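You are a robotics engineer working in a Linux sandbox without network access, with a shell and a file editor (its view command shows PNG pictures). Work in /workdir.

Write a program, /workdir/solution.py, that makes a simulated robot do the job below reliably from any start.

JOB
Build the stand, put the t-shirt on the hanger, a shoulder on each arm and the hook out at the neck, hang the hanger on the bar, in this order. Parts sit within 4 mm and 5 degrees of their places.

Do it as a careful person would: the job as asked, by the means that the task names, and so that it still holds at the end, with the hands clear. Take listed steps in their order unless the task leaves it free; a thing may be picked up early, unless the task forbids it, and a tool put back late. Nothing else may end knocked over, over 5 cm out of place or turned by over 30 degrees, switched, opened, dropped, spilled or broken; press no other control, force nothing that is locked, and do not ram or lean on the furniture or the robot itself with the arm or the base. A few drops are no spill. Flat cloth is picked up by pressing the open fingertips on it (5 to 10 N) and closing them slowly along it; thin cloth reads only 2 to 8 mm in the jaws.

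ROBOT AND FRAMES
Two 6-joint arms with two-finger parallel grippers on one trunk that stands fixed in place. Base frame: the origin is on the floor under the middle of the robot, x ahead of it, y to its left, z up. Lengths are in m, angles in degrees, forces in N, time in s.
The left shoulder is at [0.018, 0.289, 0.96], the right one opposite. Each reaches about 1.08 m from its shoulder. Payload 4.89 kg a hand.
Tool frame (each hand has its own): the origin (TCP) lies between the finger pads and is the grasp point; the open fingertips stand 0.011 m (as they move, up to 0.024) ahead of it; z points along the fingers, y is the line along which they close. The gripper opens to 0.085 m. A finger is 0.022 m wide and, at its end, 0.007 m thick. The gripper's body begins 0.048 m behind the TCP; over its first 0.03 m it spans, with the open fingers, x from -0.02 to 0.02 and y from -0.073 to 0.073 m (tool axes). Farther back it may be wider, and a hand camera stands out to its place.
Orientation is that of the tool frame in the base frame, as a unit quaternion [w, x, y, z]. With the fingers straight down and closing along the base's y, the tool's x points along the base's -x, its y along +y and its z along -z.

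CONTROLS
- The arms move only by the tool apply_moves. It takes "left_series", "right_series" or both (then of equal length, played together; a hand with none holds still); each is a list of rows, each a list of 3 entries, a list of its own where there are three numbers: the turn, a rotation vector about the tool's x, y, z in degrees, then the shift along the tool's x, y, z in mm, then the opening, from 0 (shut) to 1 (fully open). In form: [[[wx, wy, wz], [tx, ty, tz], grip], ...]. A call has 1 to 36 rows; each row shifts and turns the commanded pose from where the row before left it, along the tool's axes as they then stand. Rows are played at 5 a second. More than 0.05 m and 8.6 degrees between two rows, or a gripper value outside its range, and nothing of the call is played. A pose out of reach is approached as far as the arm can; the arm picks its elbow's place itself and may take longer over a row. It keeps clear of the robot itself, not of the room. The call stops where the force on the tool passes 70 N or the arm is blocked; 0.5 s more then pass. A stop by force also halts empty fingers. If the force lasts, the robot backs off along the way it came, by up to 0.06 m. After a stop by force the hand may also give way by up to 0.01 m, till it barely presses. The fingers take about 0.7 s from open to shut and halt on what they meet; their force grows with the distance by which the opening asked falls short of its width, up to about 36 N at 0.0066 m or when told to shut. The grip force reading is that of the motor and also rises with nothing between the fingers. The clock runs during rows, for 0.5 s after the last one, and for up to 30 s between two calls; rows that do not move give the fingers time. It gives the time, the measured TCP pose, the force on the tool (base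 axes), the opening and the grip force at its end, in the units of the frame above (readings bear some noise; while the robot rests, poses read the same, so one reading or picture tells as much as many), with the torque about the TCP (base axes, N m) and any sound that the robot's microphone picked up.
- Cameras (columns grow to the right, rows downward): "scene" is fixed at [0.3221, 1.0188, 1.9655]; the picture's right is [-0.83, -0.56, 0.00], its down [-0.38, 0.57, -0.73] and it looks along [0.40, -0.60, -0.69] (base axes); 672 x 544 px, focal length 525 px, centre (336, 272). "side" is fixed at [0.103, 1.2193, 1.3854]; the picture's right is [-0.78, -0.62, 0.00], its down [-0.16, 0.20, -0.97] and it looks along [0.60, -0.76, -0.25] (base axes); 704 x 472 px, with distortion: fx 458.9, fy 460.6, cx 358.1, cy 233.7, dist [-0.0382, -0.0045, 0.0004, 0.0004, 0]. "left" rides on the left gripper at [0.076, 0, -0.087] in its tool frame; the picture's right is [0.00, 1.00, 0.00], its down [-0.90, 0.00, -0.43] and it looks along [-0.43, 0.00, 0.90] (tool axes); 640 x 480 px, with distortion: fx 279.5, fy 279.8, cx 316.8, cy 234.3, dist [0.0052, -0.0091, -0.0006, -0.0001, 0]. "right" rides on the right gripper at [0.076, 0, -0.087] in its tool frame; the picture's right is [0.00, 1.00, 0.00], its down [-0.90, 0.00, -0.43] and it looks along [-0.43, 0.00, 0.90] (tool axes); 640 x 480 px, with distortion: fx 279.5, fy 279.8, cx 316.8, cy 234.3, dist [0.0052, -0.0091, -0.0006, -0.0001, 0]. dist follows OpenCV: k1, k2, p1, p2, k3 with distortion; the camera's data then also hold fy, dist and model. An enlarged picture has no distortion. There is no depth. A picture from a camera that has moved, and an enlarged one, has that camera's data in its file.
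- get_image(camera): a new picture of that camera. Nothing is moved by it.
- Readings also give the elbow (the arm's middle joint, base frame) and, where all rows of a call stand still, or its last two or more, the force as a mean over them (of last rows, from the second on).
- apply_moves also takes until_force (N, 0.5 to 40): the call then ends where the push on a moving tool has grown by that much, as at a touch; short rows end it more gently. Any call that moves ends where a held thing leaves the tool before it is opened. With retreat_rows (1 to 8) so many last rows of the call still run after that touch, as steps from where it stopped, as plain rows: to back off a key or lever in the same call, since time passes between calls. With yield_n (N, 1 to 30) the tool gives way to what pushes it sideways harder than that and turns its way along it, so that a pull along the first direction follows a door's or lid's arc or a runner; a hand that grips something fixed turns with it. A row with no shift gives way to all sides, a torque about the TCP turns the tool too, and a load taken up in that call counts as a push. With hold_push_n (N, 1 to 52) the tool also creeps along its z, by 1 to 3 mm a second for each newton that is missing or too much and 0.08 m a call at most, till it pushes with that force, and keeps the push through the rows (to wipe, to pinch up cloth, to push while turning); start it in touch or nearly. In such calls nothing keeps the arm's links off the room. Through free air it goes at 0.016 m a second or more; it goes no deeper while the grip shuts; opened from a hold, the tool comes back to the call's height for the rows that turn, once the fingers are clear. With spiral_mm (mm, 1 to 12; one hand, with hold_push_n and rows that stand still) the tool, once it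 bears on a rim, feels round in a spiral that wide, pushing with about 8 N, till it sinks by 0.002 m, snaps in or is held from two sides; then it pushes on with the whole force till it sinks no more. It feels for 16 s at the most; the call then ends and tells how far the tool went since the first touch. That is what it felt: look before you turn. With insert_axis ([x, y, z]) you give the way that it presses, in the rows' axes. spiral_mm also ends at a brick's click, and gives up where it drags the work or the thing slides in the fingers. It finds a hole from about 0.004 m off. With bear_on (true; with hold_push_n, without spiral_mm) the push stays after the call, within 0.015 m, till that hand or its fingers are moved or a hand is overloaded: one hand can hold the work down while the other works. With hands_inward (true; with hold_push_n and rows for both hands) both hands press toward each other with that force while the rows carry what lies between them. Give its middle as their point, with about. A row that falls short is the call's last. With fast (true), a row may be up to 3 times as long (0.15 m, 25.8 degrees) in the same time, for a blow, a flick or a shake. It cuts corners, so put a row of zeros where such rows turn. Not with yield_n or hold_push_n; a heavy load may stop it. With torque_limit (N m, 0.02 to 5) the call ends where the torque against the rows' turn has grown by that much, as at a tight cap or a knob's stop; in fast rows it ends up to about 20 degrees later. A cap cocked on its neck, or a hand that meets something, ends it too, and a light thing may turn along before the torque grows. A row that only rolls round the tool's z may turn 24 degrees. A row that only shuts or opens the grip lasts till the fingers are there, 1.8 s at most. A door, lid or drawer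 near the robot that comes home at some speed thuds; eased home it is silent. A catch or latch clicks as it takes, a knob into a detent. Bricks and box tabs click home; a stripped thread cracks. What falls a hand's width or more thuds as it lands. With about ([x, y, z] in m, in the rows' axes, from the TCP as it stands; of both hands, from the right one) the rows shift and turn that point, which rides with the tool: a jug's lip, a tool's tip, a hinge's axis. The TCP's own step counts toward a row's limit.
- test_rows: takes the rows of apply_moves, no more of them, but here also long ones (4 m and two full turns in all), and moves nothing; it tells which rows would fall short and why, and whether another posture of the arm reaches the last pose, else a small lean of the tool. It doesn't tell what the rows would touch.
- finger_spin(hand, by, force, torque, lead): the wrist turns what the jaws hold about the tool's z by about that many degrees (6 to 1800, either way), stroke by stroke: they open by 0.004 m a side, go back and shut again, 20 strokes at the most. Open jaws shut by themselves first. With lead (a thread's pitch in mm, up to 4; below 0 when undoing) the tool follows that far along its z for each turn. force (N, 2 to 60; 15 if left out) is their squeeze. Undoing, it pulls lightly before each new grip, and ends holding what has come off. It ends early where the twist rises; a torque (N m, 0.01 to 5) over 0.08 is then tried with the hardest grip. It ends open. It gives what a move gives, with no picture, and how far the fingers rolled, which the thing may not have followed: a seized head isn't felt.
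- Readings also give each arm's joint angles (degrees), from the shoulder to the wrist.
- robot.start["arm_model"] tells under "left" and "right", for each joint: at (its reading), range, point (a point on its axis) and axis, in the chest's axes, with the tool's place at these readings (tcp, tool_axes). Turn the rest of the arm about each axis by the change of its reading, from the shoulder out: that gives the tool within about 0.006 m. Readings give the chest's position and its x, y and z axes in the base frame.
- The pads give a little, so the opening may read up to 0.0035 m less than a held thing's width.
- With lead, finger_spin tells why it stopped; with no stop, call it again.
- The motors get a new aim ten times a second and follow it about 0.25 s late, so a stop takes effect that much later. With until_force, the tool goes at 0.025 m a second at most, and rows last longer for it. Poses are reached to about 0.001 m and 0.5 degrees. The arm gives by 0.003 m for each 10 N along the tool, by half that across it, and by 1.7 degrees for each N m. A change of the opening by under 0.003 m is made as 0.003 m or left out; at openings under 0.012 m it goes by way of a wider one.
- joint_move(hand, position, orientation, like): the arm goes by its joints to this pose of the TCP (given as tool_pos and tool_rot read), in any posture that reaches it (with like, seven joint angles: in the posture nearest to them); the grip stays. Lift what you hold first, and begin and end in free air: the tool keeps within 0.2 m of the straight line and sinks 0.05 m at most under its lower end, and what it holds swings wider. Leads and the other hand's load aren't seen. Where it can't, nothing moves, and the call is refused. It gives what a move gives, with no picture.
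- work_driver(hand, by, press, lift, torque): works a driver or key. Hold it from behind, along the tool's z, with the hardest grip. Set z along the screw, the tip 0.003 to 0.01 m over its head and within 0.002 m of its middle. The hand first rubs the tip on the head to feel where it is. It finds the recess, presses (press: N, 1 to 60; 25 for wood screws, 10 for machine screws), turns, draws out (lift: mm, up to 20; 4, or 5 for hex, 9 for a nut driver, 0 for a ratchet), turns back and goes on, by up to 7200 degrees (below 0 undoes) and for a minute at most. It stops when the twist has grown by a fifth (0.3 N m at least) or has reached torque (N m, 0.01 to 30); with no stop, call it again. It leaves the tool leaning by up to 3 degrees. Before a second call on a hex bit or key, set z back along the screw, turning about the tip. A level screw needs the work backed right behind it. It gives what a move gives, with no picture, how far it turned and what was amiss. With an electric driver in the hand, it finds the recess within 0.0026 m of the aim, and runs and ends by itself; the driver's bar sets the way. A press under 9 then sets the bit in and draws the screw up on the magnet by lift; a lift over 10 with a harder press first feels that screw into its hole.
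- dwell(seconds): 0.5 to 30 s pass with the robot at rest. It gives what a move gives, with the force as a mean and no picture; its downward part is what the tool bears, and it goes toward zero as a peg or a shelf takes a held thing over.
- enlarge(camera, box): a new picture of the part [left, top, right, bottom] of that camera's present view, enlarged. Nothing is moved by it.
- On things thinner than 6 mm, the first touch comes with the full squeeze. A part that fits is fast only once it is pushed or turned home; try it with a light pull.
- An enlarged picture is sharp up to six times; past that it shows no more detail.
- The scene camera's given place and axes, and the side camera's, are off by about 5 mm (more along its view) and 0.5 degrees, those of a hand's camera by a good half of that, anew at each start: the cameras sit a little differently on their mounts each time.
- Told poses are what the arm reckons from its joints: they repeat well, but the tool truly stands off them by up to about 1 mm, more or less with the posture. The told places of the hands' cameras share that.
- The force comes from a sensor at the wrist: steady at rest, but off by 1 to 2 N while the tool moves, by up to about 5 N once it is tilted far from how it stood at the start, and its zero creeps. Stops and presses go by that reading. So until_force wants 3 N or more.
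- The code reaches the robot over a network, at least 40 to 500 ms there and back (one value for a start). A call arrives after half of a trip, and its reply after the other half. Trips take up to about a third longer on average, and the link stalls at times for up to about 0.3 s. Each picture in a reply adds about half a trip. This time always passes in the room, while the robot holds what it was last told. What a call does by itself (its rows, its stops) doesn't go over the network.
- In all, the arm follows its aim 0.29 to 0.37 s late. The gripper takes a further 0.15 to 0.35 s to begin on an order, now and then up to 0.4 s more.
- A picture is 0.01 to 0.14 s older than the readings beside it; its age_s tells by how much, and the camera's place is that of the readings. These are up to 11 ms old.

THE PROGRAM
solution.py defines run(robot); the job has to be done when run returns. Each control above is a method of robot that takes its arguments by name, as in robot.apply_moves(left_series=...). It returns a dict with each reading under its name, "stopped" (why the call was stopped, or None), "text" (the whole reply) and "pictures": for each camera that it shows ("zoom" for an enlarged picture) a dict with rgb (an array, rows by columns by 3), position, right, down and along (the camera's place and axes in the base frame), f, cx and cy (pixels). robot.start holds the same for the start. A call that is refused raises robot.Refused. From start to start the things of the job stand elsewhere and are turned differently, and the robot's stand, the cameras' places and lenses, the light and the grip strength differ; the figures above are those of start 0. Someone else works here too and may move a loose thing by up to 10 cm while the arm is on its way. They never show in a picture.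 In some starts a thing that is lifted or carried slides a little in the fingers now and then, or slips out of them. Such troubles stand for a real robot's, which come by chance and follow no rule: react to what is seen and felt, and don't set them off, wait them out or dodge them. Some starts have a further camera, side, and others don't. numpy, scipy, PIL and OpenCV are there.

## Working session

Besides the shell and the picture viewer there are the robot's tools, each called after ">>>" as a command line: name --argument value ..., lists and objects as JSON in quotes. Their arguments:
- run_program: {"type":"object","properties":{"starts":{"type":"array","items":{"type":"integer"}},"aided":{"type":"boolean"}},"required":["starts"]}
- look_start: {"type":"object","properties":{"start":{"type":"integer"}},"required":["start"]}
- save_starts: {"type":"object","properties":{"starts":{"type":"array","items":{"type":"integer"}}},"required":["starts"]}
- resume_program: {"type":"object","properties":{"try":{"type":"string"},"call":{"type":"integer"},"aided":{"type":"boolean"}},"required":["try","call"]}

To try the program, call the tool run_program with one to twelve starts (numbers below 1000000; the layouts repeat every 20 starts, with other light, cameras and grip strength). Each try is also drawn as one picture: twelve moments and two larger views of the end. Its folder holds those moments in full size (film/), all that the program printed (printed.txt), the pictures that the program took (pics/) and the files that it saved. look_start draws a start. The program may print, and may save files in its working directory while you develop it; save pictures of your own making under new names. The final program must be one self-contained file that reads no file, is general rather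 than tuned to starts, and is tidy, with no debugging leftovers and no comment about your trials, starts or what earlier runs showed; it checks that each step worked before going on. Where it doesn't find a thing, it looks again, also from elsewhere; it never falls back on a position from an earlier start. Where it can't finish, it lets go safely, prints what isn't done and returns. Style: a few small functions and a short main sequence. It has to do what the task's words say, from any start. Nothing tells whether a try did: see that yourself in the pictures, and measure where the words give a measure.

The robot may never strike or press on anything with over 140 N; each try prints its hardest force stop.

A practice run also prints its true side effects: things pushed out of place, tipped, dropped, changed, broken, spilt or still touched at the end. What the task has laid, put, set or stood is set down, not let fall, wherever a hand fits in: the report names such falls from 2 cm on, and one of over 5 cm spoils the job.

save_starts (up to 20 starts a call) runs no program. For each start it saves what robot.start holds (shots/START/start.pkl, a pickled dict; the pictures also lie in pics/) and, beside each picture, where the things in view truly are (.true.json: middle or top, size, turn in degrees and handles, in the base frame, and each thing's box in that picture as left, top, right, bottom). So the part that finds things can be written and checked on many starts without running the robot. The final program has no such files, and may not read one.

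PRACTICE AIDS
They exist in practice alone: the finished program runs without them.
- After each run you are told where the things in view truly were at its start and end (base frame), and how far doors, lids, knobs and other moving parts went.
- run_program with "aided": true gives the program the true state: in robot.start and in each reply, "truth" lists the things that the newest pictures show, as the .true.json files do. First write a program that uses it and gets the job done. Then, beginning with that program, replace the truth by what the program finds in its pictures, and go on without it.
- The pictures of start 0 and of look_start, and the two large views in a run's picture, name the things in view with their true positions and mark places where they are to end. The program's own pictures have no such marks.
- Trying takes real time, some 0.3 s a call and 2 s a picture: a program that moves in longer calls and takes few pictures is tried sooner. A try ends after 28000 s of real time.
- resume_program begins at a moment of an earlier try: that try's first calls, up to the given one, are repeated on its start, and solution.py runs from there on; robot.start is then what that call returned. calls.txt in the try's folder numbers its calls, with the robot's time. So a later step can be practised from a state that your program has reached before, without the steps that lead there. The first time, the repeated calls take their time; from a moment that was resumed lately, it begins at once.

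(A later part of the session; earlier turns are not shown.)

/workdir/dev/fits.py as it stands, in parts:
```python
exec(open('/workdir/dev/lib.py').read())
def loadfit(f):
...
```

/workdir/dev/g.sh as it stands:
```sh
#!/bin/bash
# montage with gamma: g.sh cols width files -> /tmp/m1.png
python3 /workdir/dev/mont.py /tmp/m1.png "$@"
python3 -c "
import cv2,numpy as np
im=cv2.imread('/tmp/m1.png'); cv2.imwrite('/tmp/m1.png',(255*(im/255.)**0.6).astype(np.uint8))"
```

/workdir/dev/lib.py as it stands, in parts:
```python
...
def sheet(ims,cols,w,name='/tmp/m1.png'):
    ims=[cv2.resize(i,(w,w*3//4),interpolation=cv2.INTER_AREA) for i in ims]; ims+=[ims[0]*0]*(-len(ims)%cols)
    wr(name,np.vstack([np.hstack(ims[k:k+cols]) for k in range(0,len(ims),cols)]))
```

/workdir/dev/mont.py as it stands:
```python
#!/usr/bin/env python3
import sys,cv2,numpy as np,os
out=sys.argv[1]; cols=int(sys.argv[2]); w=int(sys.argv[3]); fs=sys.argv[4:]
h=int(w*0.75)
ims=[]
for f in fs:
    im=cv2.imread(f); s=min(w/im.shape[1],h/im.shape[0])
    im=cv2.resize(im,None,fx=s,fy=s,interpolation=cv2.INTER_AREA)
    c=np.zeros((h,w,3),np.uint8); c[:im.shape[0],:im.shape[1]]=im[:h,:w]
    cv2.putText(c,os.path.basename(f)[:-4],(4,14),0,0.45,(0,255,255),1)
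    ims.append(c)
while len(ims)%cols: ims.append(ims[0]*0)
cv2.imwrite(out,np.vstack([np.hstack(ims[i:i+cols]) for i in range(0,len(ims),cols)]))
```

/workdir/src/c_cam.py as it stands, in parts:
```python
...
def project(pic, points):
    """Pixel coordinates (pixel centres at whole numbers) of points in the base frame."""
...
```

>>> run_program --starts '[1,10,11,16,5,12,13,20,24,26]' --aided true

```text
start 1: the program ran to its end; ended at 202 s after 100 calls; force stops 0; side effects: cr hanger is still touched; cr top is still touched; picture: runs/022_start1/film.png
truly, at the start (base frame, m): rail base middle [0.846, -0.191, 0.751], turned -90.0 degrees; steel tube middle [0.82, -0.505, 0.746], turned -100.0 degrees; steel tube middle [0.805, -0.588, 0.746], turned -100.0 degrees; tube joiner middle [0.551, -0.188, 0.758], turned -159.0 degrees; side hook middle [0.736, 0.078, 0.731], turned 166.0 degrees; post head middle [0.603, -0.012, 0.756], turned -25.0 degrees; steel tube middle [0.812, -0.547, 0.746], turned -100.0 degrees; steel tube middle [0.797, -0.629, 0.746], turned -100.0 degrees; tube joiner middle [0.631, -0.283, 0.758], turned 46.0 degrees; side hook middle [0.606, -0.069, 0.731], turned -164.0 degrees; post head middle [0.571, -0.258, 0.756], turned 177.0 degrees; top bar middle [0.79, -0.671, 0.746], turned -10.0 degrees; end knob middle [0.754, 0.193, 0.732], turned -142.0 degrees; end knob middle [0.625, -0.143, 0.732], turned 176.0 degrees; t-shirt middle [0.629, 0.29, 0.755], its own corners (two of the hem, then the upper outer ends) [[0.596, 0.273, 0.734], [0.562, 0.302, 0.721], [0.607, 0.245, 0.721], [0.542, 0.357, 0.721]], the middle of its top edge [0.671, 0.305, 0.722], 15% lying open; hanger middle [0.984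, 0.307, 0.742], turned -97.0 degrees
truly, at the end (base frame, m): rail base middle [0.846, -0.191, 0.751], turned -90.0 degrees; steel tube middle [0.82, -0.505, 0.746], turned -100.0 degrees; steel tube middle [0.805, -0.588, 0.746], turned -100.0 degrees; tube joiner middle [0.551, -0.188, 0.758], turned -159.0 degrees; side hook middle [0.736, 0.078, 0.731], turned 166.0 degrees; post head middle [0.603, -0.012, 0.756], turned -25.0 degrees; steel tube middle [0.812, -0.547, 0.746], turned -100.0 degrees; steel tube middle [0.797, -0.629, 0.746], turned -100.0 degrees; tube joiner middle [0.631, -0.283, 0.758], turned 46.0 degrees; side hook middle [0.606, -0.069, 0.731], turned -164.0 degrees; post head middle [0.571, -0.258, 0.756], turned 177.0 degrees; top bar middle [0.79, -0.671, 0.746], turned -10.0 degrees; end knob middle [0.751, 0.196, 0.732], turned 148.0 degrees; end knob middle [0.625, -0.143, 0.732], turned 176.0 degrees; t-shirt middle [0.589, 0.32, 1.058], its own corners (two of the hem, then the upper outer ends) [[0.591, 0.339, 0.978], [0.577, 0.389, 0.8], [0.575, 0.26, 0.815], [0.595, 0.309, 1.353]], the middle of its top edge [0.635, 0.282, 1.061], 12% lying open; hanger middle [0.56, -0.188, 1.204], turned 87.0 degrees

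start 10: the program ran to its end; ended at 206 s after 100 calls; force stops 0; side effects: cr hanger is still touched; cr top is still touched; picture: runs/022_start10/film.png
truly, at the start (base frame, m): rail base middle [0.913, -0.038, 0.751], turned -94.0 degrees; steel tube middle [0.789, -0.389, 0.746], turned -86.0 degrees; steel tube middle [0.796, -0.473, 0.746], turned -86.0 degrees; tube joiner middle [0.566, -0.222, 0.758], turned -100.0 degrees; side hook middle [0.654, 0.189, 0.731], turned 110.0 degrees; post head middle [0.604, -0.005, 0.756], turned -42.0 degrees; steel tube middle [0.792, -0.431, 0.746], turned -86.0 degrees; steel tube middle [0.799, -0.515, 0.746], turned -86.0 degrees; tube joiner middle [0.672, -0.149, 0.758], turned 15.0 degrees; side hook middle [0.722, 0.036, 0.731], turned -66.0 degrees; post head middle [0.649, -0.308, 0.756], turned 75.0 degrees; top bar middle [0.802, -0.556, 0.746], turned 4.0 degrees; end knob middle [0.735, 0.206, 0.732], turned 78.0 degrees; end knob middle [0.621, 0.059, 0.732], turned -176.0 degrees; t-shirt middle [0.679, 0.39, 0.755], its own corners (two of the hem, then the upper outer ends) [[0.646, 0.373, 0.734], [0.612, 0.402, 0.721], [0.657, 0.345, 0.721], [0.592, 0.457, 0.721]], the middle of its top edge [0.721, 0.405, 0.722], 15% lying open; hanger middle [0.997, 0.413, 0.742], turned -96.0 degrees
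truly, at the end (base frame, m): rail base middle [0.913, -0.038, 0.751], turned -94.0 degrees; steel tube middle [0.789, -0.389, 0.746], turned -86.0 degrees; steel tube middle [0.796, -0.473, 0.746], turned -86.0 degrees; tube joiner middle [0.566, -0.222, 0.758], turned -100.0 degrees; side hook middle [0.654, 0.189, 0.731], turned 110.0 degrees; post head middle [0.604, -0.005, 0.756], turned -42.0 degrees; steel tube middle [0.792, -0.431, 0.746], turned -86.0 degrees; steel tube middle [0.799, -0.515, 0.746], turned -86.0 degrees; tube joiner middle [0.672, -0.149, 0.758], turned 15.0 degrees; side hook middle [0.722, 0.036, 0.731], turned -66.0 degrees; post head middle [0.649, -0.308, 0.756], turned 75.0 degrees; top bar middle [0.802, -0.556, 0.746], turned 4.0 degrees; end knob middle [0.735, 0.206, 0.732], turned 78.0 degrees; end knob middle [0.621, 0.059, 0.732], turned -176.0 degrees; t-shirt middle [0.591, 0.337, 1.053], its own corners (two of the hem, then the upper outer ends) [[0.598, 0.353, 0.974], [0.597, 0.402, 0.794], [0.543, 0.291, 0.812], [0.598, 0.319, 1.35]], the middle of its top edge [0.623, 0.287, 1.056], 12% lying open; hanger middle [0.561, -0.189, 1.203], turned 87.0 degrees

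start 11: the program ran to its end; ended at 199 s after 100 calls; force stops 0; side effects: cr hanger is still touched; cr top is still touched; picture: runs/022_start11/film.png
truly, at the start (base frame, m): rail base middle [0.901, -0.022, 0.751], turned -84.0 degrees; steel tube middle [0.722, -0.319, 0.746], turned -95.0 degrees; steel tube middle [0.714, -0.403, 0.746], turned -95.0 degrees; tube joiner middle [0.579, -0.046, 0.758], turned 108.0 degrees; side hook middle [0.661, 0.289, 0.731], turned -171.0 degrees; post head middle [0.693, 0.211, 0.756], turned 38.0 degrees; steel tube middle [0.718, -0.361, 0.746], turned -95.0 degrees; steel tube middle [0.71, -0.445, 0.746], turned -95.0 degrees; tube joiner middle [0.602, -0.229, 0.758], turned 92.0 degrees; side hook middle [0.688, 0.061, 0.731], turned 152.0 degrees; post head middle [0.602, 0.065, 0.756], turned 39.0 degrees; top bar middle [0.706, -0.486, 0.746], turned -5.0 degrees; end knob middle [0.708, -0.043, 0.732], turned -41.0 degrees; end knob middle [0.599, -0.147, 0.732], turned -152.0 degrees; t-shirt middle [0.679, 0.44, 0.755], its own corners (two of the hem, then the upper outer ends) [[0.646, 0.423, 0.734], [0.612, 0.452, 0.721], [0.657, 0.395, 0.721], [0.592, 0.507, 0.721]], the middle of its top edge [0.721, 0.455, 0.722], 15% lying open; hanger middle [0.92, 0.479, 0.742], turned -98.0 degrees
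truly, at the end (base frame, m): rail base middle [0.901, -0.022, 0.751], turned -84.0 degrees; steel tube middle [0.722, -0.319, 0.746], turned -95.0 degrees; steel tube middle [0.714, -0.403, 0.746], turned -95.0 degrees; tube joiner middle [0.579, -0.046, 0.758], turned 108.0 degrees; side hook middle [0.661, 0.289, 0.731], turned -171.0 degrees; post head middle [0.693, 0.211, 0.756], turned 38.0 degrees; steel tube middle [0.718, -0.361, 0.746], turned -95.0 degrees; steel tube middle [0.71, -0.445, 0.746], turned -95.0 degrees; tube joiner middle [0.602, -0.229, 0.758], turned 92.0 degrees; side hook middle [0.688, 0.061, 0.731], turned 152.0 degrees; post head middle [0.602, 0.065, 0.756], turned 39.0 degrees; top bar middle [0.706, -0.486, 0.746], turned -5.0 degrees; end knob middle [0.708, -0.043, 0.732], turned -41.0 degrees; end knob middle [0.599, -0.147, 0.732], turned -152.0 degrees; t-shirt middle [0.591, 0.331, 1.054], its own corners (two of the hem, then the upper outer ends) [[0.593, 0.344, 0.975], [0.587, 0.408, 0.797], [0.566, 0.278, 0.811], [0.599, 0.316, 1.35]], the middle of its top edge [0.621, 0.302, 1.052], 11% lying open; hanger middle [0.562, -0.188, 1.199], turned 87.0 degrees

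start 16: the program ran to its end; ended at 213 s after 102 calls; force stops 0; side effects: cr hanger is still touched; picture: runs/022_start16/film.png
truly, at the start (base frame, m): rail base middle [0.915, 0.01, 0.751], turned -88.0 degrees; steel tube middle [0.781, -0.299, 0.746], turned -99.0 degrees; steel tube middle [0.768, -0.382, 0.746], turned -99.0 degrees; tube joiner middle [0.606, -0.146, 0.758], turned -57.0 degrees; side hook middle [0.582, 0.128, 0.731], turned -69.0 degrees; post head middle [0.633, 0.003, 0.756], turned -35.0 degrees; steel tube middle [0.774, -0.34, 0.746], turned -99.0 degrees; steel tube middle [0.761, -0.423, 0.746], turned -99.0 degrees; tube joiner middle [0.713, -0.148, 0.758], turned -42.0 degrees; side hook middle [0.704, 0.043, 0.731], turned 68.0 degrees; post head middle [0.673, -0.062, 0.756], turned -80.0 degrees; top bar middle [0.755, -0.465, 0.746], turned -9.0 degrees; end knob middle [0.742, 0.278, 0.732], turned 118.0 degrees; end knob middle [0.713, 0.193, 0.732], turned -64.0 degrees; t-shirt middle [0.679, 0.44, 0.755], its own corners (two of the hem, then the upper outer ends) [[0.646, 0.423, 0.734], [0.612, 0.452, 0.721], [0.657, 0.395, 0.721], [0.592, 0.507, 0.721]], the middle of its top edge [0.721, 0.455, 0.722], 15% lying open; hanger middle [0.967, 0.482, 0.742], turned -101.0 degrees
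truly, at the end (base frame, m): rail base middle [0.915, 0.01, 0.751], turned -88.0 degrees; steel tube middle [0.781, -0.299, 0.746], turned -99.0 degrees; steel tube middle [0.768, -0.382, 0.746], turned -99.0 degrees; tube joiner middle [0.607, -0.146, 0.758], turned -56.0 degrees; side hook middle [0.582, 0.128, 0.731], turned -69.0 degrees; post head middle [0.633, 0.003, 0.756], turned -35.0 degrees; steel tube middle [0.774, -0.34, 0.746], turned -99.0 degrees; steel tube middle [0.761, -0.423, 0.746], turned -99.0 degrees; tube joiner middle [0.713, -0.148, 0.758], turned -42.0 degrees; side hook middle [0.704, 0.043, 0.731], turned 68.0 degrees; post head middle [0.673, -0.062, 0.756], turned -80.0 degrees; top bar middle [0.755, -0.465, 0.746], turned -9.0 degrees; end knob middle [0.742, 0.278, 0.732], turned 118.0 degrees; end knob middle [0.713, 0.193, 0.732], turned -64.0 degrees; t-shirt middle [0.556, -0.131, 0.741], its own corners (two of the hem, then the upper outer ends) [[0.549, -0.261, 0.726], [0.525, -0.28, 0.729], [0.549, -0.036, 0.721], [0.664, -0.153, 0.761]], the middle of its top edge [0.6, -0.203, 0.722], 20% lying open; hanger middle [0.541, -0.159, 1.205], turned 129.0 degrees

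start 5: the program ran to its end; ended at 218 s after 100 calls; force stops 0; side effects: cr hanger is still touched; cr top is still touched; picture: runs/022_start5/film.png
truly, at the start (base frame, m): rail base middle [0.908, -0.017, 0.751], turned -83.0 degrees; steel tube middle [0.872, -0.32, 0.746], turned -98.0 degrees; steel tube middle [0.861, -0.403, 0.746], turned -98.0 degrees; tube joiner middle [0.694, 0.034, 0.758], turned 9.0 degrees; side hook middle [0.615, 0.236, 0.731], turned -180.0 degrees; post head middle [0.614, -0.2, 0.756], turned 49.0 degrees; steel tube middle [0.867, -0.361, 0.746], turned -98.0 degrees; steel tube middle [0.856, -0.444, 0.746], turned -98.0 degrees; tube joiner middle [0.613, -0.261, 0.758], turned -115.0 degrees; side hook middle [0.623, 0.055, 0.731], turned -76.0 degrees; post head middle [0.714, -0.09, 0.756], turned 58.0 degrees; top bar middle [0.85, -0.486, 0.746], turned -8.0 degrees; end knob middle [0.699, -0.149, 0.732], turned -68.0 degrees; end knob middle [0.773, 0.318, 0.732], turned 126.0 degrees; t-shirt middle [0.679, 0.44, 0.755], its own corners (two of the hem, then the upper outer ends) [[0.646, 0.423, 0.734], [0.612, 0.452, 0.721], [0.657, 0.395, 0.721], [0.592, 0.507, 0.721]], the middle of its top edge [0.721, 0.455, 0.722], 15% lying open; hanger middle [0.959, 0.437, 0.742], turned -82.0 degrees
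truly, at the end (base frame, m): rail base middle [0.908, -0.017, 0.751], turned -83.0 degrees; steel tube middle [0.872, -0.32, 0.746], turned -98.0 degrees; steel tube middle [0.861, -0.403, 0.746], turned -98.0 degrees; tube joiner middle [0.694, 0.034, 0.758], turned 9.0 degrees; side hook middle [0.615, 0.236, 0.731], turned -180.0 degrees; post head middle [0.614, -0.2, 0.756], turned 49.0 degrees; steel tube middle [0.867, -0.361, 0.746], turned -98.0 degrees; steel tube middle [0.856, -0.444, 0.746], turned -98.0 degrees; tube joiner middle [0.613, -0.261, 0.758], turned -115.0 degrees; side hook middle [0.623, 0.055, 0.731], turned -76.0 degrees; post head middle [0.714, -0.09, 0.756], turned 58.0 degrees; top bar middle [0.85, -0.486, 0.746], turned -8.0 degrees; end knob middle [0.699, -0.149, 0.732], turned -68.0 degrees; end knob middle [0.768, 0.316, 0.732], turned -164.0 degrees; t-shirt middle [0.59, 0.325, 1.057], its own corners (two of the hem, then the upper outer ends) [[0.601, 0.324, 0.976], [0.609, 0.381, 0.794], [0.528, 0.298, 0.819], [0.611, 0.315, 1.352]], the middle of its top edge [0.62, 0.265, 1.061], 11% lying open; hanger middle [0.559, -0.189, 1.201], turned 85.0 degrees

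start 12: the program ran to its end; ended at 214 s after 100 calls; force stops 0; side effects: cr hanger is still touched; cr top is still touched; picture: runs/022_start12/film.png
truly, at the start (base frame, m): rail base middle [0.888, 0.003, 0.751], turned -86.0 degrees; steel tube middle [0.799, -0.341, 0.746], turned -98.0 degrees; steel tube middle [0.787, -0.424, 0.746], turned -98.0 degrees; tube joiner middle [0.667, -0.083, 0.758], turned 2.0 degrees; side hook middle [0.581, 0.193, 0.731], turned 139.0 degrees; post head middle [0.707, 0.103, 0.756], turned -75.0 degrees; steel tube middle [0.793, -0.382, 0.746], turned -98.0 degrees; steel tube middle [0.78, -0.465, 0.746], turned -98.0 degrees; tube joiner middle [0.575, -0.275, 0.758], turned 94.0 degrees; side hook middle [0.624, 0.071, 0.731], turned -159.0 degrees; post head middle [0.625, -0.149, 0.756], turned -9.0 degrees; top bar middle [0.774, -0.507, 0.746], turned -8.0 degrees; end knob middle [0.726, 0.284, 0.732], turned -157.0 degrees; end knob middle [0.705, 0.003, 0.732], turned -31.0 degrees; t-shirt middle [0.679, 0.44, 0.755], its own corners (two of the hem, then the upper outer ends) [[0.646, 0.423, 0.734], [0.612, 0.452, 0.721], [0.657, 0.395, 0.721], [0.592, 0.507, 0.721]], the middle of its top edge [0.721, 0.455, 0.722], 15% lying open; hanger middle [1.012, 0.449, 0.742], turned -88.0 degrees
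truly, at the end (base frame, m): rail base middle [0.888, 0.003, 0.751], turned -86.0 degrees; steel tube middle [0.799, -0.341, 0.746], turned -98.0 degrees; steel tube middle [0.787, -0.424, 0.746], turned -98.0 degrees; tube joiner middle [0.667, -0.083, 0.758], turned 2.0 degrees; side hook middle [0.581, 0.193, 0.731], turned 139.0 degrees; post head middle [0.707, 0.103, 0.756], turned -75.0 degrees; steel tube middle [0.793, -0.382, 0.746], turned -98.0 degrees; steel tube middle [0.78, -0.465, 0.746], turned -98.0 degrees; tube joiner middle [0.575, -0.275, 0.758], turned 94.0 degrees; side hook middle [0.624, 0.071, 0.731], turned -159.0 degrees; post head middle [0.625, -0.149, 0.756], turned -9.0 degrees; top bar middle [0.774, -0.507, 0.746], turned -8.0 degrees; end knob middle [0.726, 0.284, 0.732], turned -157.0 degrees; end knob middle [0.705, 0.003, 0.732], turned -31.0 degrees; t-shirt middle [0.591, 0.327, 1.053], its own corners (two of the hem, then the upper outer ends) [[0.589, 0.341, 0.973], [0.569, 0.395, 0.793], [0.565, 0.267, 0.812], [0.608, 0.322, 1.352]], the middle of its top edge [0.649, 0.298, 1.056], 12% lying open; hanger middle [0.559, -0.187, 1.201], turned 85.0 degrees

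start 13: the program ran to its end; ended at 171 s after 99 calls; force stops 0; side effects: cr hanger is still touched; cr top is still touched; picture: runs/022_start13/film.png
truly, at the start (base frame, m): rail base middle [0.927, -0.067, 0.751], turned -91.0 degrees; steel tube middle [0.936, -0.385, 0.746], turned -106.0 degrees; steel tube middle [0.913, -0.466, 0.746], turned -106.0 degrees; tube joiner middle [0.685, -0.362, 0.758], turned -106.0 degrees; side hook middle [0.693, 0.154, 0.731], turned 17.0 degrees; post head middle [0.763, 0.026, 0.756], turned 8.0 degrees; steel tube middle [0.925, -0.425, 0.746], turned -106.0 degrees; steel tube middle [0.902, -0.506, 0.746], turned -106.0 degrees; tube joiner middle [0.672, -0.178, 0.758], turned -143.0 degrees; side hook middle [0.675, -0.056, 0.731], turned -11.0 degrees; post head middle [0.659, -0.288, 0.756], turned 102.0 degrees; top bar middle [0.89, -0.546, 0.746], turned -16.0 degrees; end knob middle [0.594, -0.068, 0.732], turned 83.0 degrees; end knob middle [0.696, -0.113, 0.732], turned 77.0 degrees; t-shirt middle [0.729, 0.39, 0.755], its own corners (two of the hem, then the upper outer ends) [[0.696, 0.373, 0.734], [0.662, 0.402, 0.721], [0.707, 0.345, 0.721], [0.642, 0.457, 0.721]], the middle of its top edge [0.771, 0.405, 0.722], 15% lying open; hanger middle [0.999, 0.378, 0.742], turned -78.0 degrees
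truly, at the end (base frame, m): rail base middle [0.927, -0.067, 0.751], turned -91.0 degrees; steel tube middle [0.936, -0.385, 0.746], turned -106.0 degrees; steel tube middle [0.913, -0.466, 0.746], turned -106.0 degrees; tube joiner middle [0.685, -0.362, 0.758], turned -106.0 degrees; side hook middle [0.693, 0.154, 0.731], turned 17.0 degrees; post head middle [0.763, 0.026, 0.756], turned 8.0 degrees; steel tube middle [0.925, -0.425, 0.746], turned -106.0 degrees; steel tube middle [0.902, -0.506, 0.746], turned -106.0 degrees; tube joiner middle [0.672, -0.178, 0.758], turned -143.0 degrees; side hook middle [0.675, -0.056, 0.731], turned -11.0 degrees; post head middle [0.659, -0.288, 0.756], turned 102.0 degrees; top bar middle [0.89, -0.546, 0.746], turned -16.0 degrees; end knob middle [0.594, -0.068, 0.732], turned 83.0 degrees; end knob middle [0.696, -0.113, 0.732], turned 77.0 degrees; t-shirt middle [0.592, 0.316, 1.058], its own corners (two of the hem, then the upper outer ends) [[0.594, 0.324, 0.977], [0.593, 0.358, 0.795], [0.564, 0.253, 0.817], [0.592, 0.312, 1.351]], the middle of its top edge [0.648, 0.277, 1.062], 11% lying open; hanger middle [0.56, -0.186, 1.201], turned 87.0 degrees

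start 20: the program ran to its end; ended at 466 s after 221 calls; force stops 0; side effects: none; picture: runs/022_start20/film.png
truly, at the start (base frame, m): rail base middle [0.857, 0.092, 0.751], turned -95.0 degrees; steel tube middle [0.738, -0.258, 0.746], turned -75.0 degrees; steel tube middle [0.761, -0.339, 0.746], turned -75.0 degrees; tube joiner middle [0.641, -0.144, 0.758], turned 121.0 degrees; side hook middle [0.751, 0.409, 0.731], turned 107.0 degrees; post head middle [0.58, 0.334, 0.756], turned -23.0 degrees; steel tube middle [0.75, -0.299, 0.746], turned -75.0 degrees; steel tube middle [0.772, -0.38, 0.746], turned -75.0 degrees; tube joiner middle [0.595, -0.09, 0.758], turned 6.0 degrees; side hook middle [0.598, 0.137, 0.731], turned -121.0 degrees; post head middle [0.575, 0.261, 0.756], turned 61.0 degrees; top bar middle [0.783, -0.42, 0.746], turned 15.0 degrees; end knob middle [0.626, 0.056, 0.732], turned 62.0 degrees; end knob middle [0.639, 0.269, 0.732], turned 76.0 degrees; t-shirt middle [0.629, 0.54, 0.755], its own corners (two of the hem, then the upper outer ends) [[0.596, 0.523, 0.734], [0.562, 0.552, 0.721], [0.607, 0.495, 0.721], [0.542, 0.607, 0.721]], the middle of its top edge [0.671, 0.555, 0.722], 15% lying open; hanger middle [0.955, 0.56, 0.742], turned -83.0 degrees
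truly, at the end (base frame, m): rail base middle [0.857, 0.092, 0.751], turned -96.0 degrees; steel tube middle [0.876, 0.291, 0.899], turned 93.0 degrees; steel tube middle [0.876, 0.291, 1.24], turned -10.0 degrees; tube joiner middle [0.838, -0.107, 1.07], turned 118.0 degrees; side hook middle [0.751, 0.409, 0.731], turned 107.0 degrees; post head middle [0.58, 0.334, 0.756], turned -23.0 degrees; steel tube middle [0.837, -0.107, 0.899], turned -78.0 degrees; steel tube middle [0.837, -0.108, 1.24], turned -79.0 degrees; tube joiner middle [0.876, 0.291, 1.07], turned 42.0 degrees; side hook middle [0.598, 0.137, 0.731], turned -121.0 degrees; post head middle [0.575, 0.261, 0.756], turned 61.0 degrees; top bar middle [0.783, -0.42, 0.746], turned 15.0 degrees; end knob middle [0.626, 0.056, 0.732], turned 62.0 degrees; end knob middle [0.639, 0.269, 0.732], turned 76.0 degrees; t-shirt middle [0.629, 0.54, 0.755], its own corners (two of the hem, then the upper outer ends) [[0.596, 0.523, 0.734], [0.562, 0.552, 0.721], [0.607, 0.495, 0.721], [0.542, 0.607, 0.721]], the middle of its top edge [0.671, 0.555, 0.722], 15% lying open; hanger middle [0.955, 0.56, 0.742], turned -83.0 degrees

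start 24: the program crashed; ended at 1064 s after 475 calls; force stops 1, the hardest at 86 N; side effects: none; picture: runs/022_start24/film.png
truly, at the start (base frame, m): rail base middle [0.903, 0.053, 0.751], turned -89.0 degrees; steel tube middle [0.798, -0.306, 0.746], turned -73.0 degrees; steel tube middle [0.823, -0.387, 0.746], turned -73.0 degrees; tube joiner middle [0.692, 0.142, 0.758], turned -144.0 degrees; side hook middle [0.766, 0.363, 0.731], turned -19.0 degrees; post head middle [0.738, 0.077, 0.756], turned 136.0 degrees; steel tube middle [0.811, -0.346, 0.746], turned -73.0 degrees; steel tube middle [0.835, -0.427, 0.746], turned -73.0 degrees; tube joiner middle [0.628, -0.214, 0.758], turned 175.0 degrees; side hook middle [0.702, 0.224, 0.731], turned -145.0 degrees; post head middle [0.597, 0.065, 0.756], turned -86.0 degrees; top bar middle [0.847, -0.467, 0.746], turned 17.0 degrees; end knob middle [0.613, 0.303, 0.732], turned -159.0 degrees; end knob middle [0.607, 0.23, 0.732], turned 34.0 degrees; t-shirt middle [0.679, 0.49, 0.755], its own corners (two of the hem, then the upper outer ends) [[0.646, 0.473, 0.734], [0.612, 0.502, 0.721], [0.657, 0.445, 0.721], [0.592, 0.557, 0.721]], the middle of its top edge [0.721, 0.505, 0.722], 15% lying open; hanger middle [1.018, 0.514, 0.742], turned -68.0 degrees
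truly, at the end (base frame, m): rail base middle [0.903, 0.053, 0.751], turned -89.0 degrees; steel tube middle [0.901, 0.253, 0.899], turned -7.0 degrees; steel tube middle [0.902, 0.255, 1.24], turned -13.0 degrees; tube joiner middle [0.902, 0.254, 1.07], turned -126.0 degrees; side hook middle [0.903, 0.279, 1.117], turned 88.0 degrees; post head middle [0.905, -0.148, 1.409], turned 111.0 degrees; steel tube middle [0.905, -0.147, 0.899], turned -81.0 degrees; steel tube middle [0.905, -0.148, 1.24], turned -82.0 degrees; tube joiner middle [0.905, -0.147, 1.07], turned 174.0 degrees; side hook middle [0.904, -0.172, 1.117], turned -92.0 degrees; post head middle [0.902, 0.256, 1.409], turned -71.0 degrees; top bar middle [1.055, 0.29, 0.738], turned 22.0 degrees; end knob middle [0.613, 0.303, 0.732], turned -159.0 degrees; end knob middle [0.607, 0.23, 0.732], turned 34.0 degrees; t-shirt middle [0.679, 0.49, 0.754], its own corners (two of the hem, then the upper outer ends) [[0.646, 0.473, 0.734], [0.612, 0.502, 0.721], [0.657, 0.445, 0.721], [0.592, 0.557, 0.721]], the middle of its top edge [0.721, 0.505, 0.722], 15% lying open; hanger middle [1.018, 0.514, 0.742], turned -68.0 degrees
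Traceback (most recent call last):
  File "solution.py", line 1568, in run
    if n in (0,4,6,19): return _run(robot)
                               ~~~~^^^^^^^
  File "solution.py", line 1486, in run
    try: build_stand(rig)
         ~~~~~~~~~~~^^^^^
  File "solution.py", line 1323, in build_stand
    persist(rig, mount_bar)
    ~~~~~~~^^^^^^^^^^^^^^^^
  File "solution.py", line 1309, in persist
    return step(rig, *args)
  File "solution.py", line 1280, in mount_bar
    take_bar(rig)
    ~~~~~~~~^^^^^
  File "solution.py", line 1270, in take_bar
    bring(rig, BAR_JOINT, 'left')
    ~~~~~^^^^^^^^^^^^^^^^^^^^^^^^
  File "solution.py", line 1110, in bring
    set_down(rig, hand)
    ~~~~~~~~^^^^^^^^^^^
  File "solution.py", line 1011, in set_down
    spots = product(RESTS[kind], (0, 0.06, -0.06, 0.12, -0.12, 0.2, -0.2), (0.22, 0.17, 0.26), (0, 30, -30, 60, -60, 90, -90, 135, -135, 180))
                    ~~~~~^^^^^^
KeyError: 'eye'

start 26: the program ran to its end; ended at 1502 s after 691 calls; force stops 0; side effects: none; picture: runs/022_start26/film.png
truly, at the start (base frame, m): rail base middle [0.947, -0.068, 0.751], turned -85.0 degrees; steel tube middle [0.824, -0.35, 0.746], turned -92.0 degrees; steel tube middle [0.82, -0.433, 0.746], turned -92.0 degrees; tube joiner middle [0.763, -0.196, 0.758], turned 134.0 degrees; side hook middle [0.676, 0.257, 0.731], turned -161.0 degrees; post head middle [0.666, -0.204, 0.756], turned 33.0 degrees; steel tube middle [0.822, -0.391, 0.746], turned -92.0 degrees; steel tube middle [0.819, -0.475, 0.746], turned -92.0 degrees; tube joiner middle [0.695, -0.109, 0.758], turned 95.0 degrees; side hook middle [0.73, 0.014, 0.731], turned -164.0 degrees; post head middle [0.61, 0.024, 0.756],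 turned 55.0 degrees; top bar middle [0.817, -0.517, 0.746], turned -2.0 degrees; end knob middle [0.83, 0.294, 0.732], turned 112.0 degrees; end knob middle [0.679, 0.164, 0.732], turned -95.0 degrees; t-shirt middle [0.729, 0.39, 0.755], its own corners (two of the hem, then the upper outer ends) [[0.696, 0.373, 0.734], [0.662, 0.402, 0.721], [0.707, 0.345, 0.721], [0.642, 0.457, 0.721]], the middle of its top edge [0.771, 0.405, 0.722], 15% lying open; hanger middle [1.007, 0.406, 0.742], turned -90.0 degrees
truly, at the end (base frame, m): rail base middle [0.947, -0.068, 0.751], turned -85.0 degrees; steel tube middle [0.929, 0.129, 0.9], turned -21.0 degrees; steel tube middle [0.929, 0.11, 1.24], turned -24.0 degrees; tube joiner middle [0.95, -0.209, 0.744], turned -163.0 degrees; side hook middle [1.081, -0.32, 0.731], turned -53.0 degrees; post head middle [0.93, 0.093, 1.408], turned 55.0 degrees; steel tube middle [1.006, -0.137, 0.738], turned -106.0 degrees; steel tube middle [0.965, -0.268, 0.899], turned -96.0 degrees; tube joiner middle [0.929, 0.125, 1.07], turned 122.0 degrees; side hook middle [0.924, 0.146, 1.119], turned 103.0 degrees; post head middle [0.966, -0.268, 1.068], turned 32.0 degrees; top bar middle [0.926, -0.102, 1.371], turned 89.0 degrees; end knob middle [0.93, 0.087, 1.449], turned 167.0 degrees; end knob middle [0.895, -0.354, 0.732], turned 79.0 degrees; t-shirt middle [0.729, 0.39, 0.755], its own corners (two of the hem, then the upper outer ends) [[0.696, 0.373, 0.734], [0.662, 0.402, 0.721], [0.707, 0.345, 0.721], [0.642, 0.457, 0.721]], the middle of its top edge [0.771, 0.405, 0.722], 15% lying open; hanger middle [1.007, 0.406, 0.742], turned -90.0 degrees
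```

```bash
cd /workdir; for s in 1 16; do echo "--- $s"; cut -c10-200 runs/022_start$s/log.txt | tail -n +4 | sed 's/own.*\]\] //' ; done; ls runs/022_start1
```

```text
--- 1
 t=78.2] fit11 n1 0.72 d [0.7 1.8 0. ] 1.5deg
 t=78.2] pick left hanger 1.00 err [0, 1, 1] yaw -97.0 tilt 90 myyaw 82
 t=90.5] gap 0.0044
 t=118.1] fit12 n2 0.42 d [-0.8  1.2  0.8] 7.3deg
 t=118.1] fit13 n2 0.42 d [0.2 0.1 0.1] 0.4deg
 t=122.7] in hand [ 0.0021 -0.0011 -0.0018] [-0.4057  7.5932 -0.6277]
 t=140.4] turn 11.525796389925631
 t=143.7] a0 gaps 0.002 0.0064 F [ 0.7  0.9 -1. ] [2.3 1.9 1.4] Tq [-0.24, 0.25, 0.0] neck [0.62, 0.093, 1.076] [(-21.0, 116)]
 t=146.0] b0 gaps 0.002 0.0064 F [ 0.3  0.4 -1.5] [ 1.2 -0.1  0.6] Tq [-0.12, 0.08, 0.12] neck [0.618, 0.09, 1.077] [(2.0, 116)]
 t=149.9] c0 gaps 0.002 0.0064 F [ 0.4  0.2 -0.3] [-0.3  2.9  5.1] Tq [0.19, 0.76, -0.35] neck [0.617, 0.089, 1.077] [(-111.0, 139)]
 t=153.6] d0 gaps 0.002 0.0064 F [ 0.6  0.3 -0.3] [0.  3.6 4.7] Tq [0.22, 0.71, -0.46] neck [0.63, 0.097, 1.078] [(-113.0, 135)]
 t=156.7] e0 gaps 0.002 0.0064 F [ 1.1  0.2 -0.7] [0.4 3.3 4.6] Tq [0.14, 0.72, -0.45] neck [0.633, 0.131, 1.069] [(-120.0, 115)]
 t=160.6] f0 gaps 0.002 0.0064 F [ 0.1  0.  -0.5] [1.3 3.4 3.4] Tq [0.02, 0.57, -0.49] neck [0.696, 0.192, 1.043] [(-119.0, 93)]
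 t=164.7] g0 gaps 0.002 0.0064 F [ 1.6 -0.3 -0.4] [0.8 3.8 4.3] Tq [0.04, 0.7, -0.54] neck [0.63, 0.167, 1.032] [(86.0, 53)]
 t=168.1] r 0.490 gaps 0.002 0.0064 F [ 0.6  0.1 -0.3] [1.1 4.1 3.8] Tq [0.03, 0.63, -0.59] neck [0.641, 0.23, 1.048] [(86.0, 53)]
 t=169.7] r 0.540 gaps 0.002 0.0064 F [ 0.7 -0.5 -0.5] [0.8 4.1 4. ] Tq [0.04, 0.66, -0.58] neck [0.643, 0.282, 1.063] [(86.0, 53)]
 t=175.7] a1 gaps 0.002 0.0064 F [ 0.4  0.9 -0.4] [2.  2.  1.3] Tq [-0.23, 0.23, -0.03] neck [0.615, 0.106, 1.068] [(-22.0, 115)]
 t=178.1] b1 gaps 0.002 0.0064 F [ 0.8  1.  -0.6] [2.  0.6 1.2] Tq [-0.21, 0.15, 0.19] neck [0.615, 0.107, 1.068] [(2.0, 116)]
 t=182.1] c1 gaps 0.002 0.0064 F [ 0.9  0.7 -0.9] [-0.6  3.   5.5] Tq [0.21, 0.82, -0.37] neck [0.615, 0.106, 1.068] [(-111.0, 139)]
 t=185.7] d1 gaps 0.002 0.0064 F [ 1.   0.4 -0.9] [-0.2  3.5  4.9] Tq [0.22, 0.73, -0.45] neck [0.624, 0.111, 1.068] [(-113.0, 135)]
 t=189.1] e1 gaps 0.002 0.0064 F [0.6 0.2 0. ] [0.6 2.7 3.2] Tq [0.1, 0.51, -0.38] neck [0.63, 0.141, 1.067] [(-120.0, 115)]
 t=192.8] f1 gaps 0.002 0.0064 F [ 1.   0.2 -0.4] [1.4 3.1 4.1] Tq [0.04, 0.66, -0.45] neck [0.685, 0.208, 1.034] [(-115.0, 93)]
 t=197.0] g1 gaps 0.002 0.0064 F [ 0.6 -0.4 -0.2] [0.2 3.5 2.9] Tq [0.03, 0.5, -0.52] neck [0.622, 0.168, 1.03] [(87.0, 53)]
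 t=200.5] r 0.490 gaps 0.002 0.0064 F [ 1.3 -0.4 -1.3] [1.2 4.3 2.7] Tq [0.02, 0.47, -0.63] neck [0.633, 0.234, 1.046] [(87.0, 53)]
 t=202.1] r 0.540 gaps 0.002 0.0064 F [0.8 0.4 0. ] [1.  4.2 2.4] Tq [0.01, 0.43, -0.63] neck [0.637, 0.283, 1.062] [(87.0, 53)]
--- 16
 t=82.8] fit11 n1 0.72 d [-0.7 -3.6  0. ] 2.2deg
 t=82.8] pick left hanger 1.00 err [0, 0, 1] yaw -101.0 tilt 90 myyaw 79
 t=95.4] gap 0.0043
 t=123.7] fit12 n2 0.31 d [-0.6 -1.3 -0.7] 6.7deg
 t=123.7] fit13 n2 0.31 d [ 0.  -0.1 -0.1] 0.1deg
 t=128.2] in hand [-0.0008 -0.001  -0.0003] [-0.0375  3.7456  5.3815]
 t=146.1] turn -2.3974377975002312
 t=146.1] a0 gaps 0.0019 0.0043 F [0.  0.4 0.1] [ 0.7  0.  -2.3] Tq [0.18, -0.11, 0.14] neck [0.619, 0.099, 1.077] [(-29.0, 119)]
 t=149.1] b0 gaps 0.0019 0.0043 F [ 0.4 -0.4  0.1] [-0.6 -0.9 -2.7] Tq [0.27, -0.1, 0.11] neck [0.619, 0.099, 1.077] [(-6.0, 119)]
 t=152.9] c0 gaps 0.0019 0.0043 F [0.2 0.1 0. ] [2.5 2.  1. ] Tq [0.15, 0.24, -0.29] neck [0.619, 0.099, 1.077] [(-102.0, 150)]
 t=156.7] d0 gaps 0.0019 0.0043 F [-0.1 -0.2  0.3] [1.7 2.1 1.4] Tq [0.16, 0.33, -0.31] neck [0.629, 0.113, 1.077] [(-105.0, 146)]
 t=160.2] e0 gaps 0.0019 0.0043 F [-0.2 -0.1 -0.2] [1.9 1.3 2. ] Tq [0.18, 0.37, -0.2] neck [0.632, 0.157, 1.062] [(-106.0, 125)]
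 t=165.0] f0 gaps 0.0019 0.0043 F [-0.4 -0.4 -0.4] [0.5 1.7 1.8] Tq [0.02, 0.43, -0.27] neck [0.695, 0.262, 0.994] [(-13.0, 90)]
 t=169.5] g0 gaps 0.0019 0.0043 F [-0.4 -0.1 -0.4] [1.9 2.5 1.1] Tq [0.11, 0.38, -0.44] neck [0.628, 0.169, 1.031] [(79.0, 62)]
 t=173.2] r 0.490 gaps 0.0019 0.0043 F [ 0.  -0.4 -1.4] [2.1 2.3 2.2] Tq [0.12, 0.53, -0.43] neck [0.636, 0.231, 1.045] [(79.0, 62)]
 t=175.0] r 0.540 gaps 0.0019 0.0043 F [-0.3 -0.4 -1.1] [1.8 2.5 1.5] Tq [0.1, 0.42, -0.44] neck [0.634, 0.278, 1.061] [(79.0, 62)]
 t=181.0] a1 gaps 0.0019 0.0043 F [-0.2 -0.3  0.1] [ 0.2  0.5 -0.8] Tq [0.01, 0.01, 0.05] neck [0.612, 0.112, 1.066] [(-29.0, 119)]
 t=183.4] b1 gaps 0.0019 0.0043 F [ 0.8 -0.2  0. ] [-1.  -1.2 -2.8] Tq [0.27, -0.09, 0.03] neck [0.614, 0.112, 1.066] [(-5.0, 119)]
 t=187.3] c1 gaps 0.0019 0.0043 F [-0.1  0.  -0.1] [1.8 2.  1.5] Tq [0.15, 0.32, -0.27] neck [0.613, 0.111, 1.066] [(-102.0, 150)]
 t=191.1] d1 gaps 0.0019 0.0043 F [-0.2  0.2 -0.1] [1.8 2.8 1.3] Tq [0.17, 0.29, -0.41] neck [0.611, 0.123, 1.065] [(-104.0, 146)]
 t=194.4] e1 gaps 0.0019 0.0043 F [ 0.4  0.1 -0.7] [1.4 1.9 1.3] Tq [0.21, 0.26, -0.3] neck [0.625, 0.147, 1.056] [(-106.0, 125)]
 t=199.2] f1 gaps 0.0019 0.0043 F [-0.6 -1.8 -2.2] [0.9 3.5 4.2] Tq [0.2, 0.57, -0.38] neck [0.636, 0.107, 1.032] [(-11.0, 89)]
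 t=203.6] g1 gaps 0.0024 0.0043 F [-0.8 -6.5 -3.3] [2.4 8.8 3.7] Tq [0.42, 0.39, -0.43] neck [0.565, -0.127, 1.223] [(78.0, 62)]
 t=207.2] r 0.490 gaps 0.0027 0.0057 F [ -1.7 -15.8  -5.6] [ 2.6 17.6  6.8] Tq [0.45, 0.52, -0.58] neck [0.56, -0.114, 1.235] [(103.0, 68)]
 t=208.6] r 0.520 gaps 0.0019 0.0073 F [ -2.1 -14.4  -6. ] [ 2.1 15.7  7.8] Tq [0.82, 0.6, -0.61] neck [0.558, -0.073, 1.223] [(162.0, 88)]
 t=209.9] r 0.550 gaps 0.0019 0.0084 F [ -3.  -24.1  -9.7] [ 4.2 25.2 10.7] Tq [1.2, 0.55, -0.86] neck [0.558, -0.066, 1.231] [(-165.0, 92)
 t=211.5] r 0.580 gaps 0.0016 0.0084 F [ -4.5 -33.6 -11.7] [ 5.6 35.2 12.7] Tq [1.26, 0.52, -1.15] neck [0.557, -0.062, 1.238] [(-162.0, 92)
 t=213.1] !! stopped in row 2 (left hand): the held thing left the tool; the commanded pose is now the measured one
a0_right.json
a0_right.png
a1_right.json
a1_right.png
b0_right.json
b0_right.png
b1_right.json
b1_right.png
c0_left.json
c0_left.png
c0_scene.json
c0_scene.png
c1_left.json
c1_left.png
c1_scene.json
c1_scene.png
calls.txt
d0_left.json
d0_left.png
d0_scene.json
d0_scene.png
d1_left.json
d1_left.png
d1_scene.json
d1_scene.png
e0_right.json
e0_right.png
e0_scene.json
e0_scene.png
e1_right.json
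e1_right.png
e1_scene.json
e1_scene.png
f0_right.json
f0_right.png
f0_scene.json
f0_scene.png
f1_right.json
f1_right.png
f1_scene.json
f1_scene.png
film
film.png
fit011.pkl
fit012.pkl
fit013.pkl
g0_right.json
g0_right.png
g0_scene.json
g0_scene.png
g0_side.json
g0_side.png
g1_right.json
g1_right.png
g1_scene.json
g1_scene.png
g1_side.json
g1_side.png
log.txt
pics
printed.txt
solution.py
```

```bash
cd /workdir && R=runs/022_start1; dev/g.sh 4 480 $R/a0_right.png $R/b0_right.png $R/c0_left.png $R/d0_left.png $R/c0_scene.png $R/d0_scene.png $R/e0_scene.png $R/f0_scene.png $R/e0_right.png $R/f0_right.png $R/d1_scene.png $R/e1_scene.png
```

```text
(no output)
```

View /tmp/m1.png

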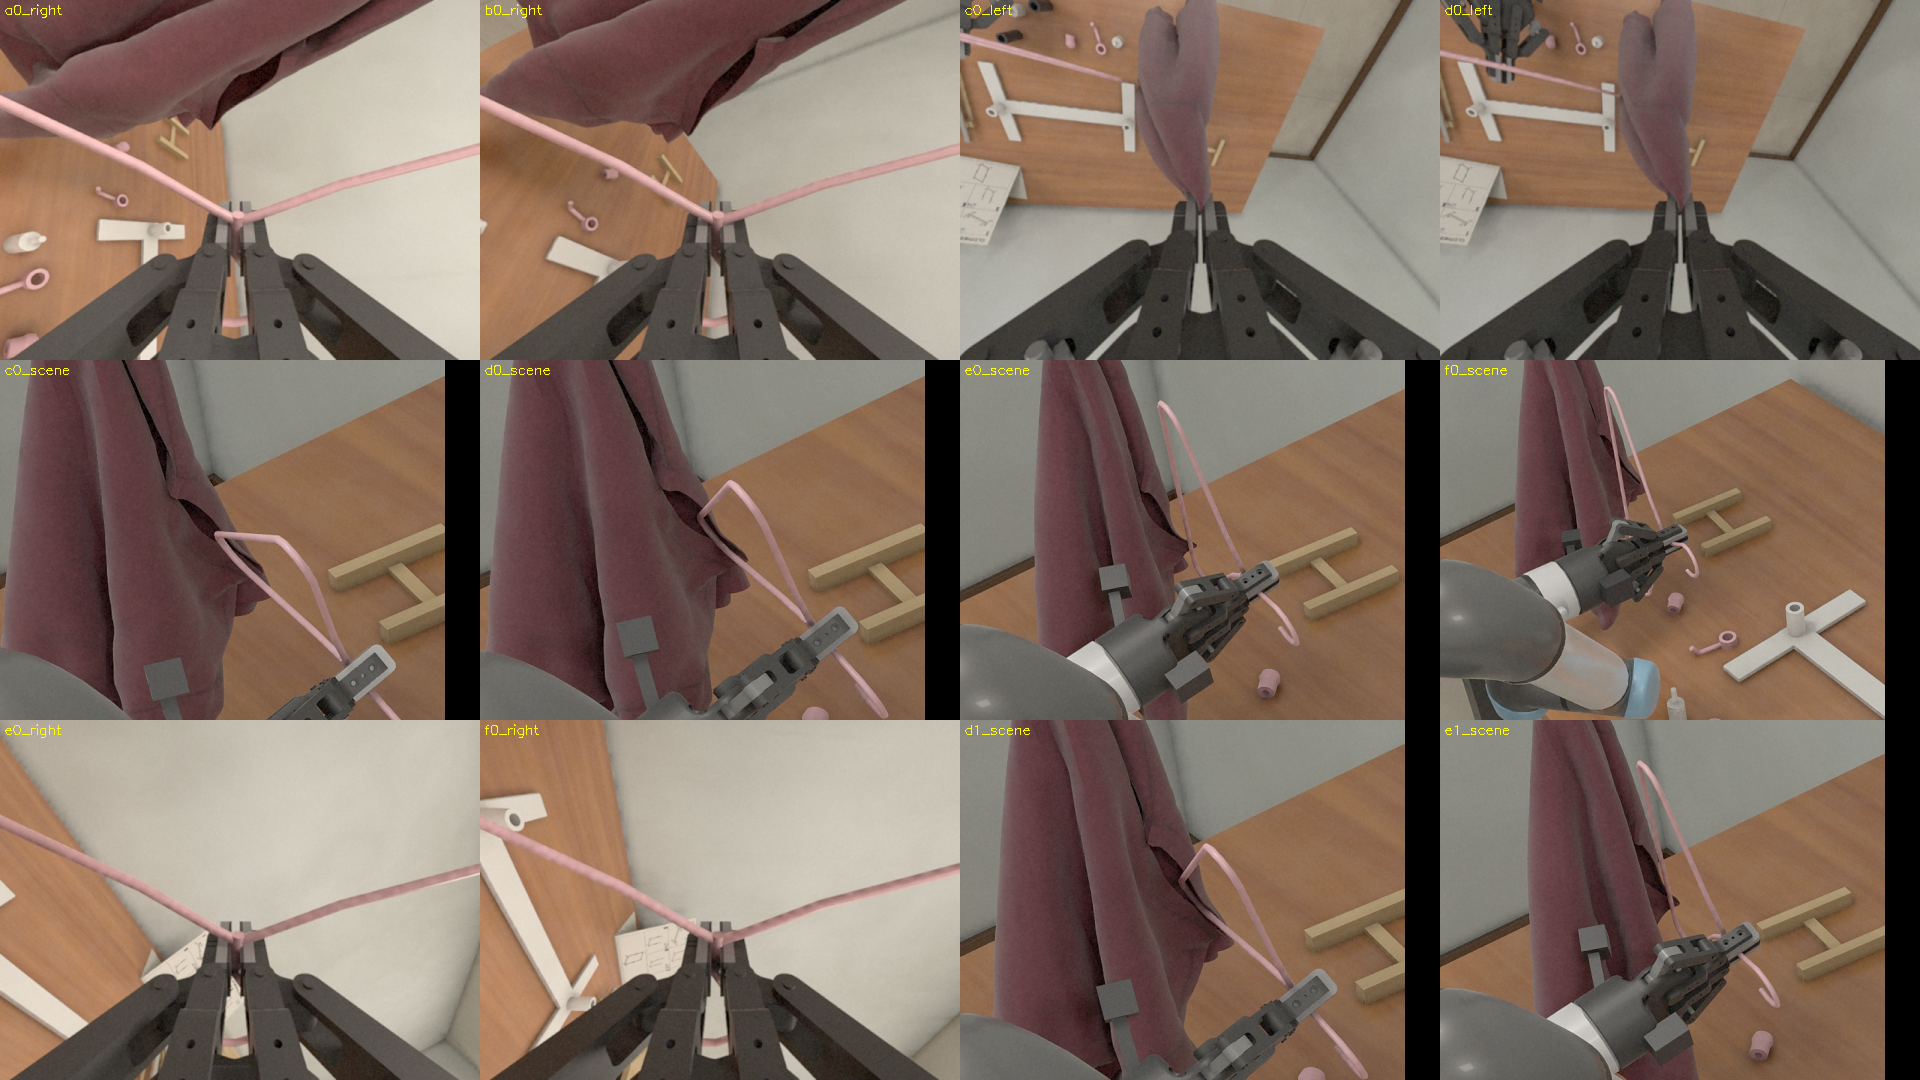

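```bash
cd /workdir && cat > /tmp/a.py <<'EOF'
exec(open('/workdir/dev/lib.py').read())
def show(s,name):
    p=json.load(open(f'runs/022_start{s}/{name}.json')); trth=p.pop('truth'); p={k:(np.array(v) if isinstance(v,list) else v) for k,v in p.items()}
    p['rgb']=cv2.imread(f'runs/022_start{s}/{name}.png')[...,::-1].copy()
    im=(255*(p['rgb']/255.)**0.55).astype(np.uint8).copy()
    for t in trth:
        if t['name']=='t-shirt': cv2.circle(im,tuple(np.round(project(p,t['neck'])).astype(int)),4,(0,255,0),1)
    cv2.putText(im,f'{s} {name}',(5,20),0,0.6,(255,255,0),1)
    return im
import sys
ims=[show(s,n) for s in sys.argv[1].split(',') for n in sys.argv[2].split(',')]
sheet(ims,int(sys.argv[3]),int(sys.argv[4]))
EOF
cp /tmp/a.py dev/show.py; python3 dev/show.py 10,11,5,12 b0_right,d0_scene,e0_scene,d0_left 4 490
```

```text
(no output)
```

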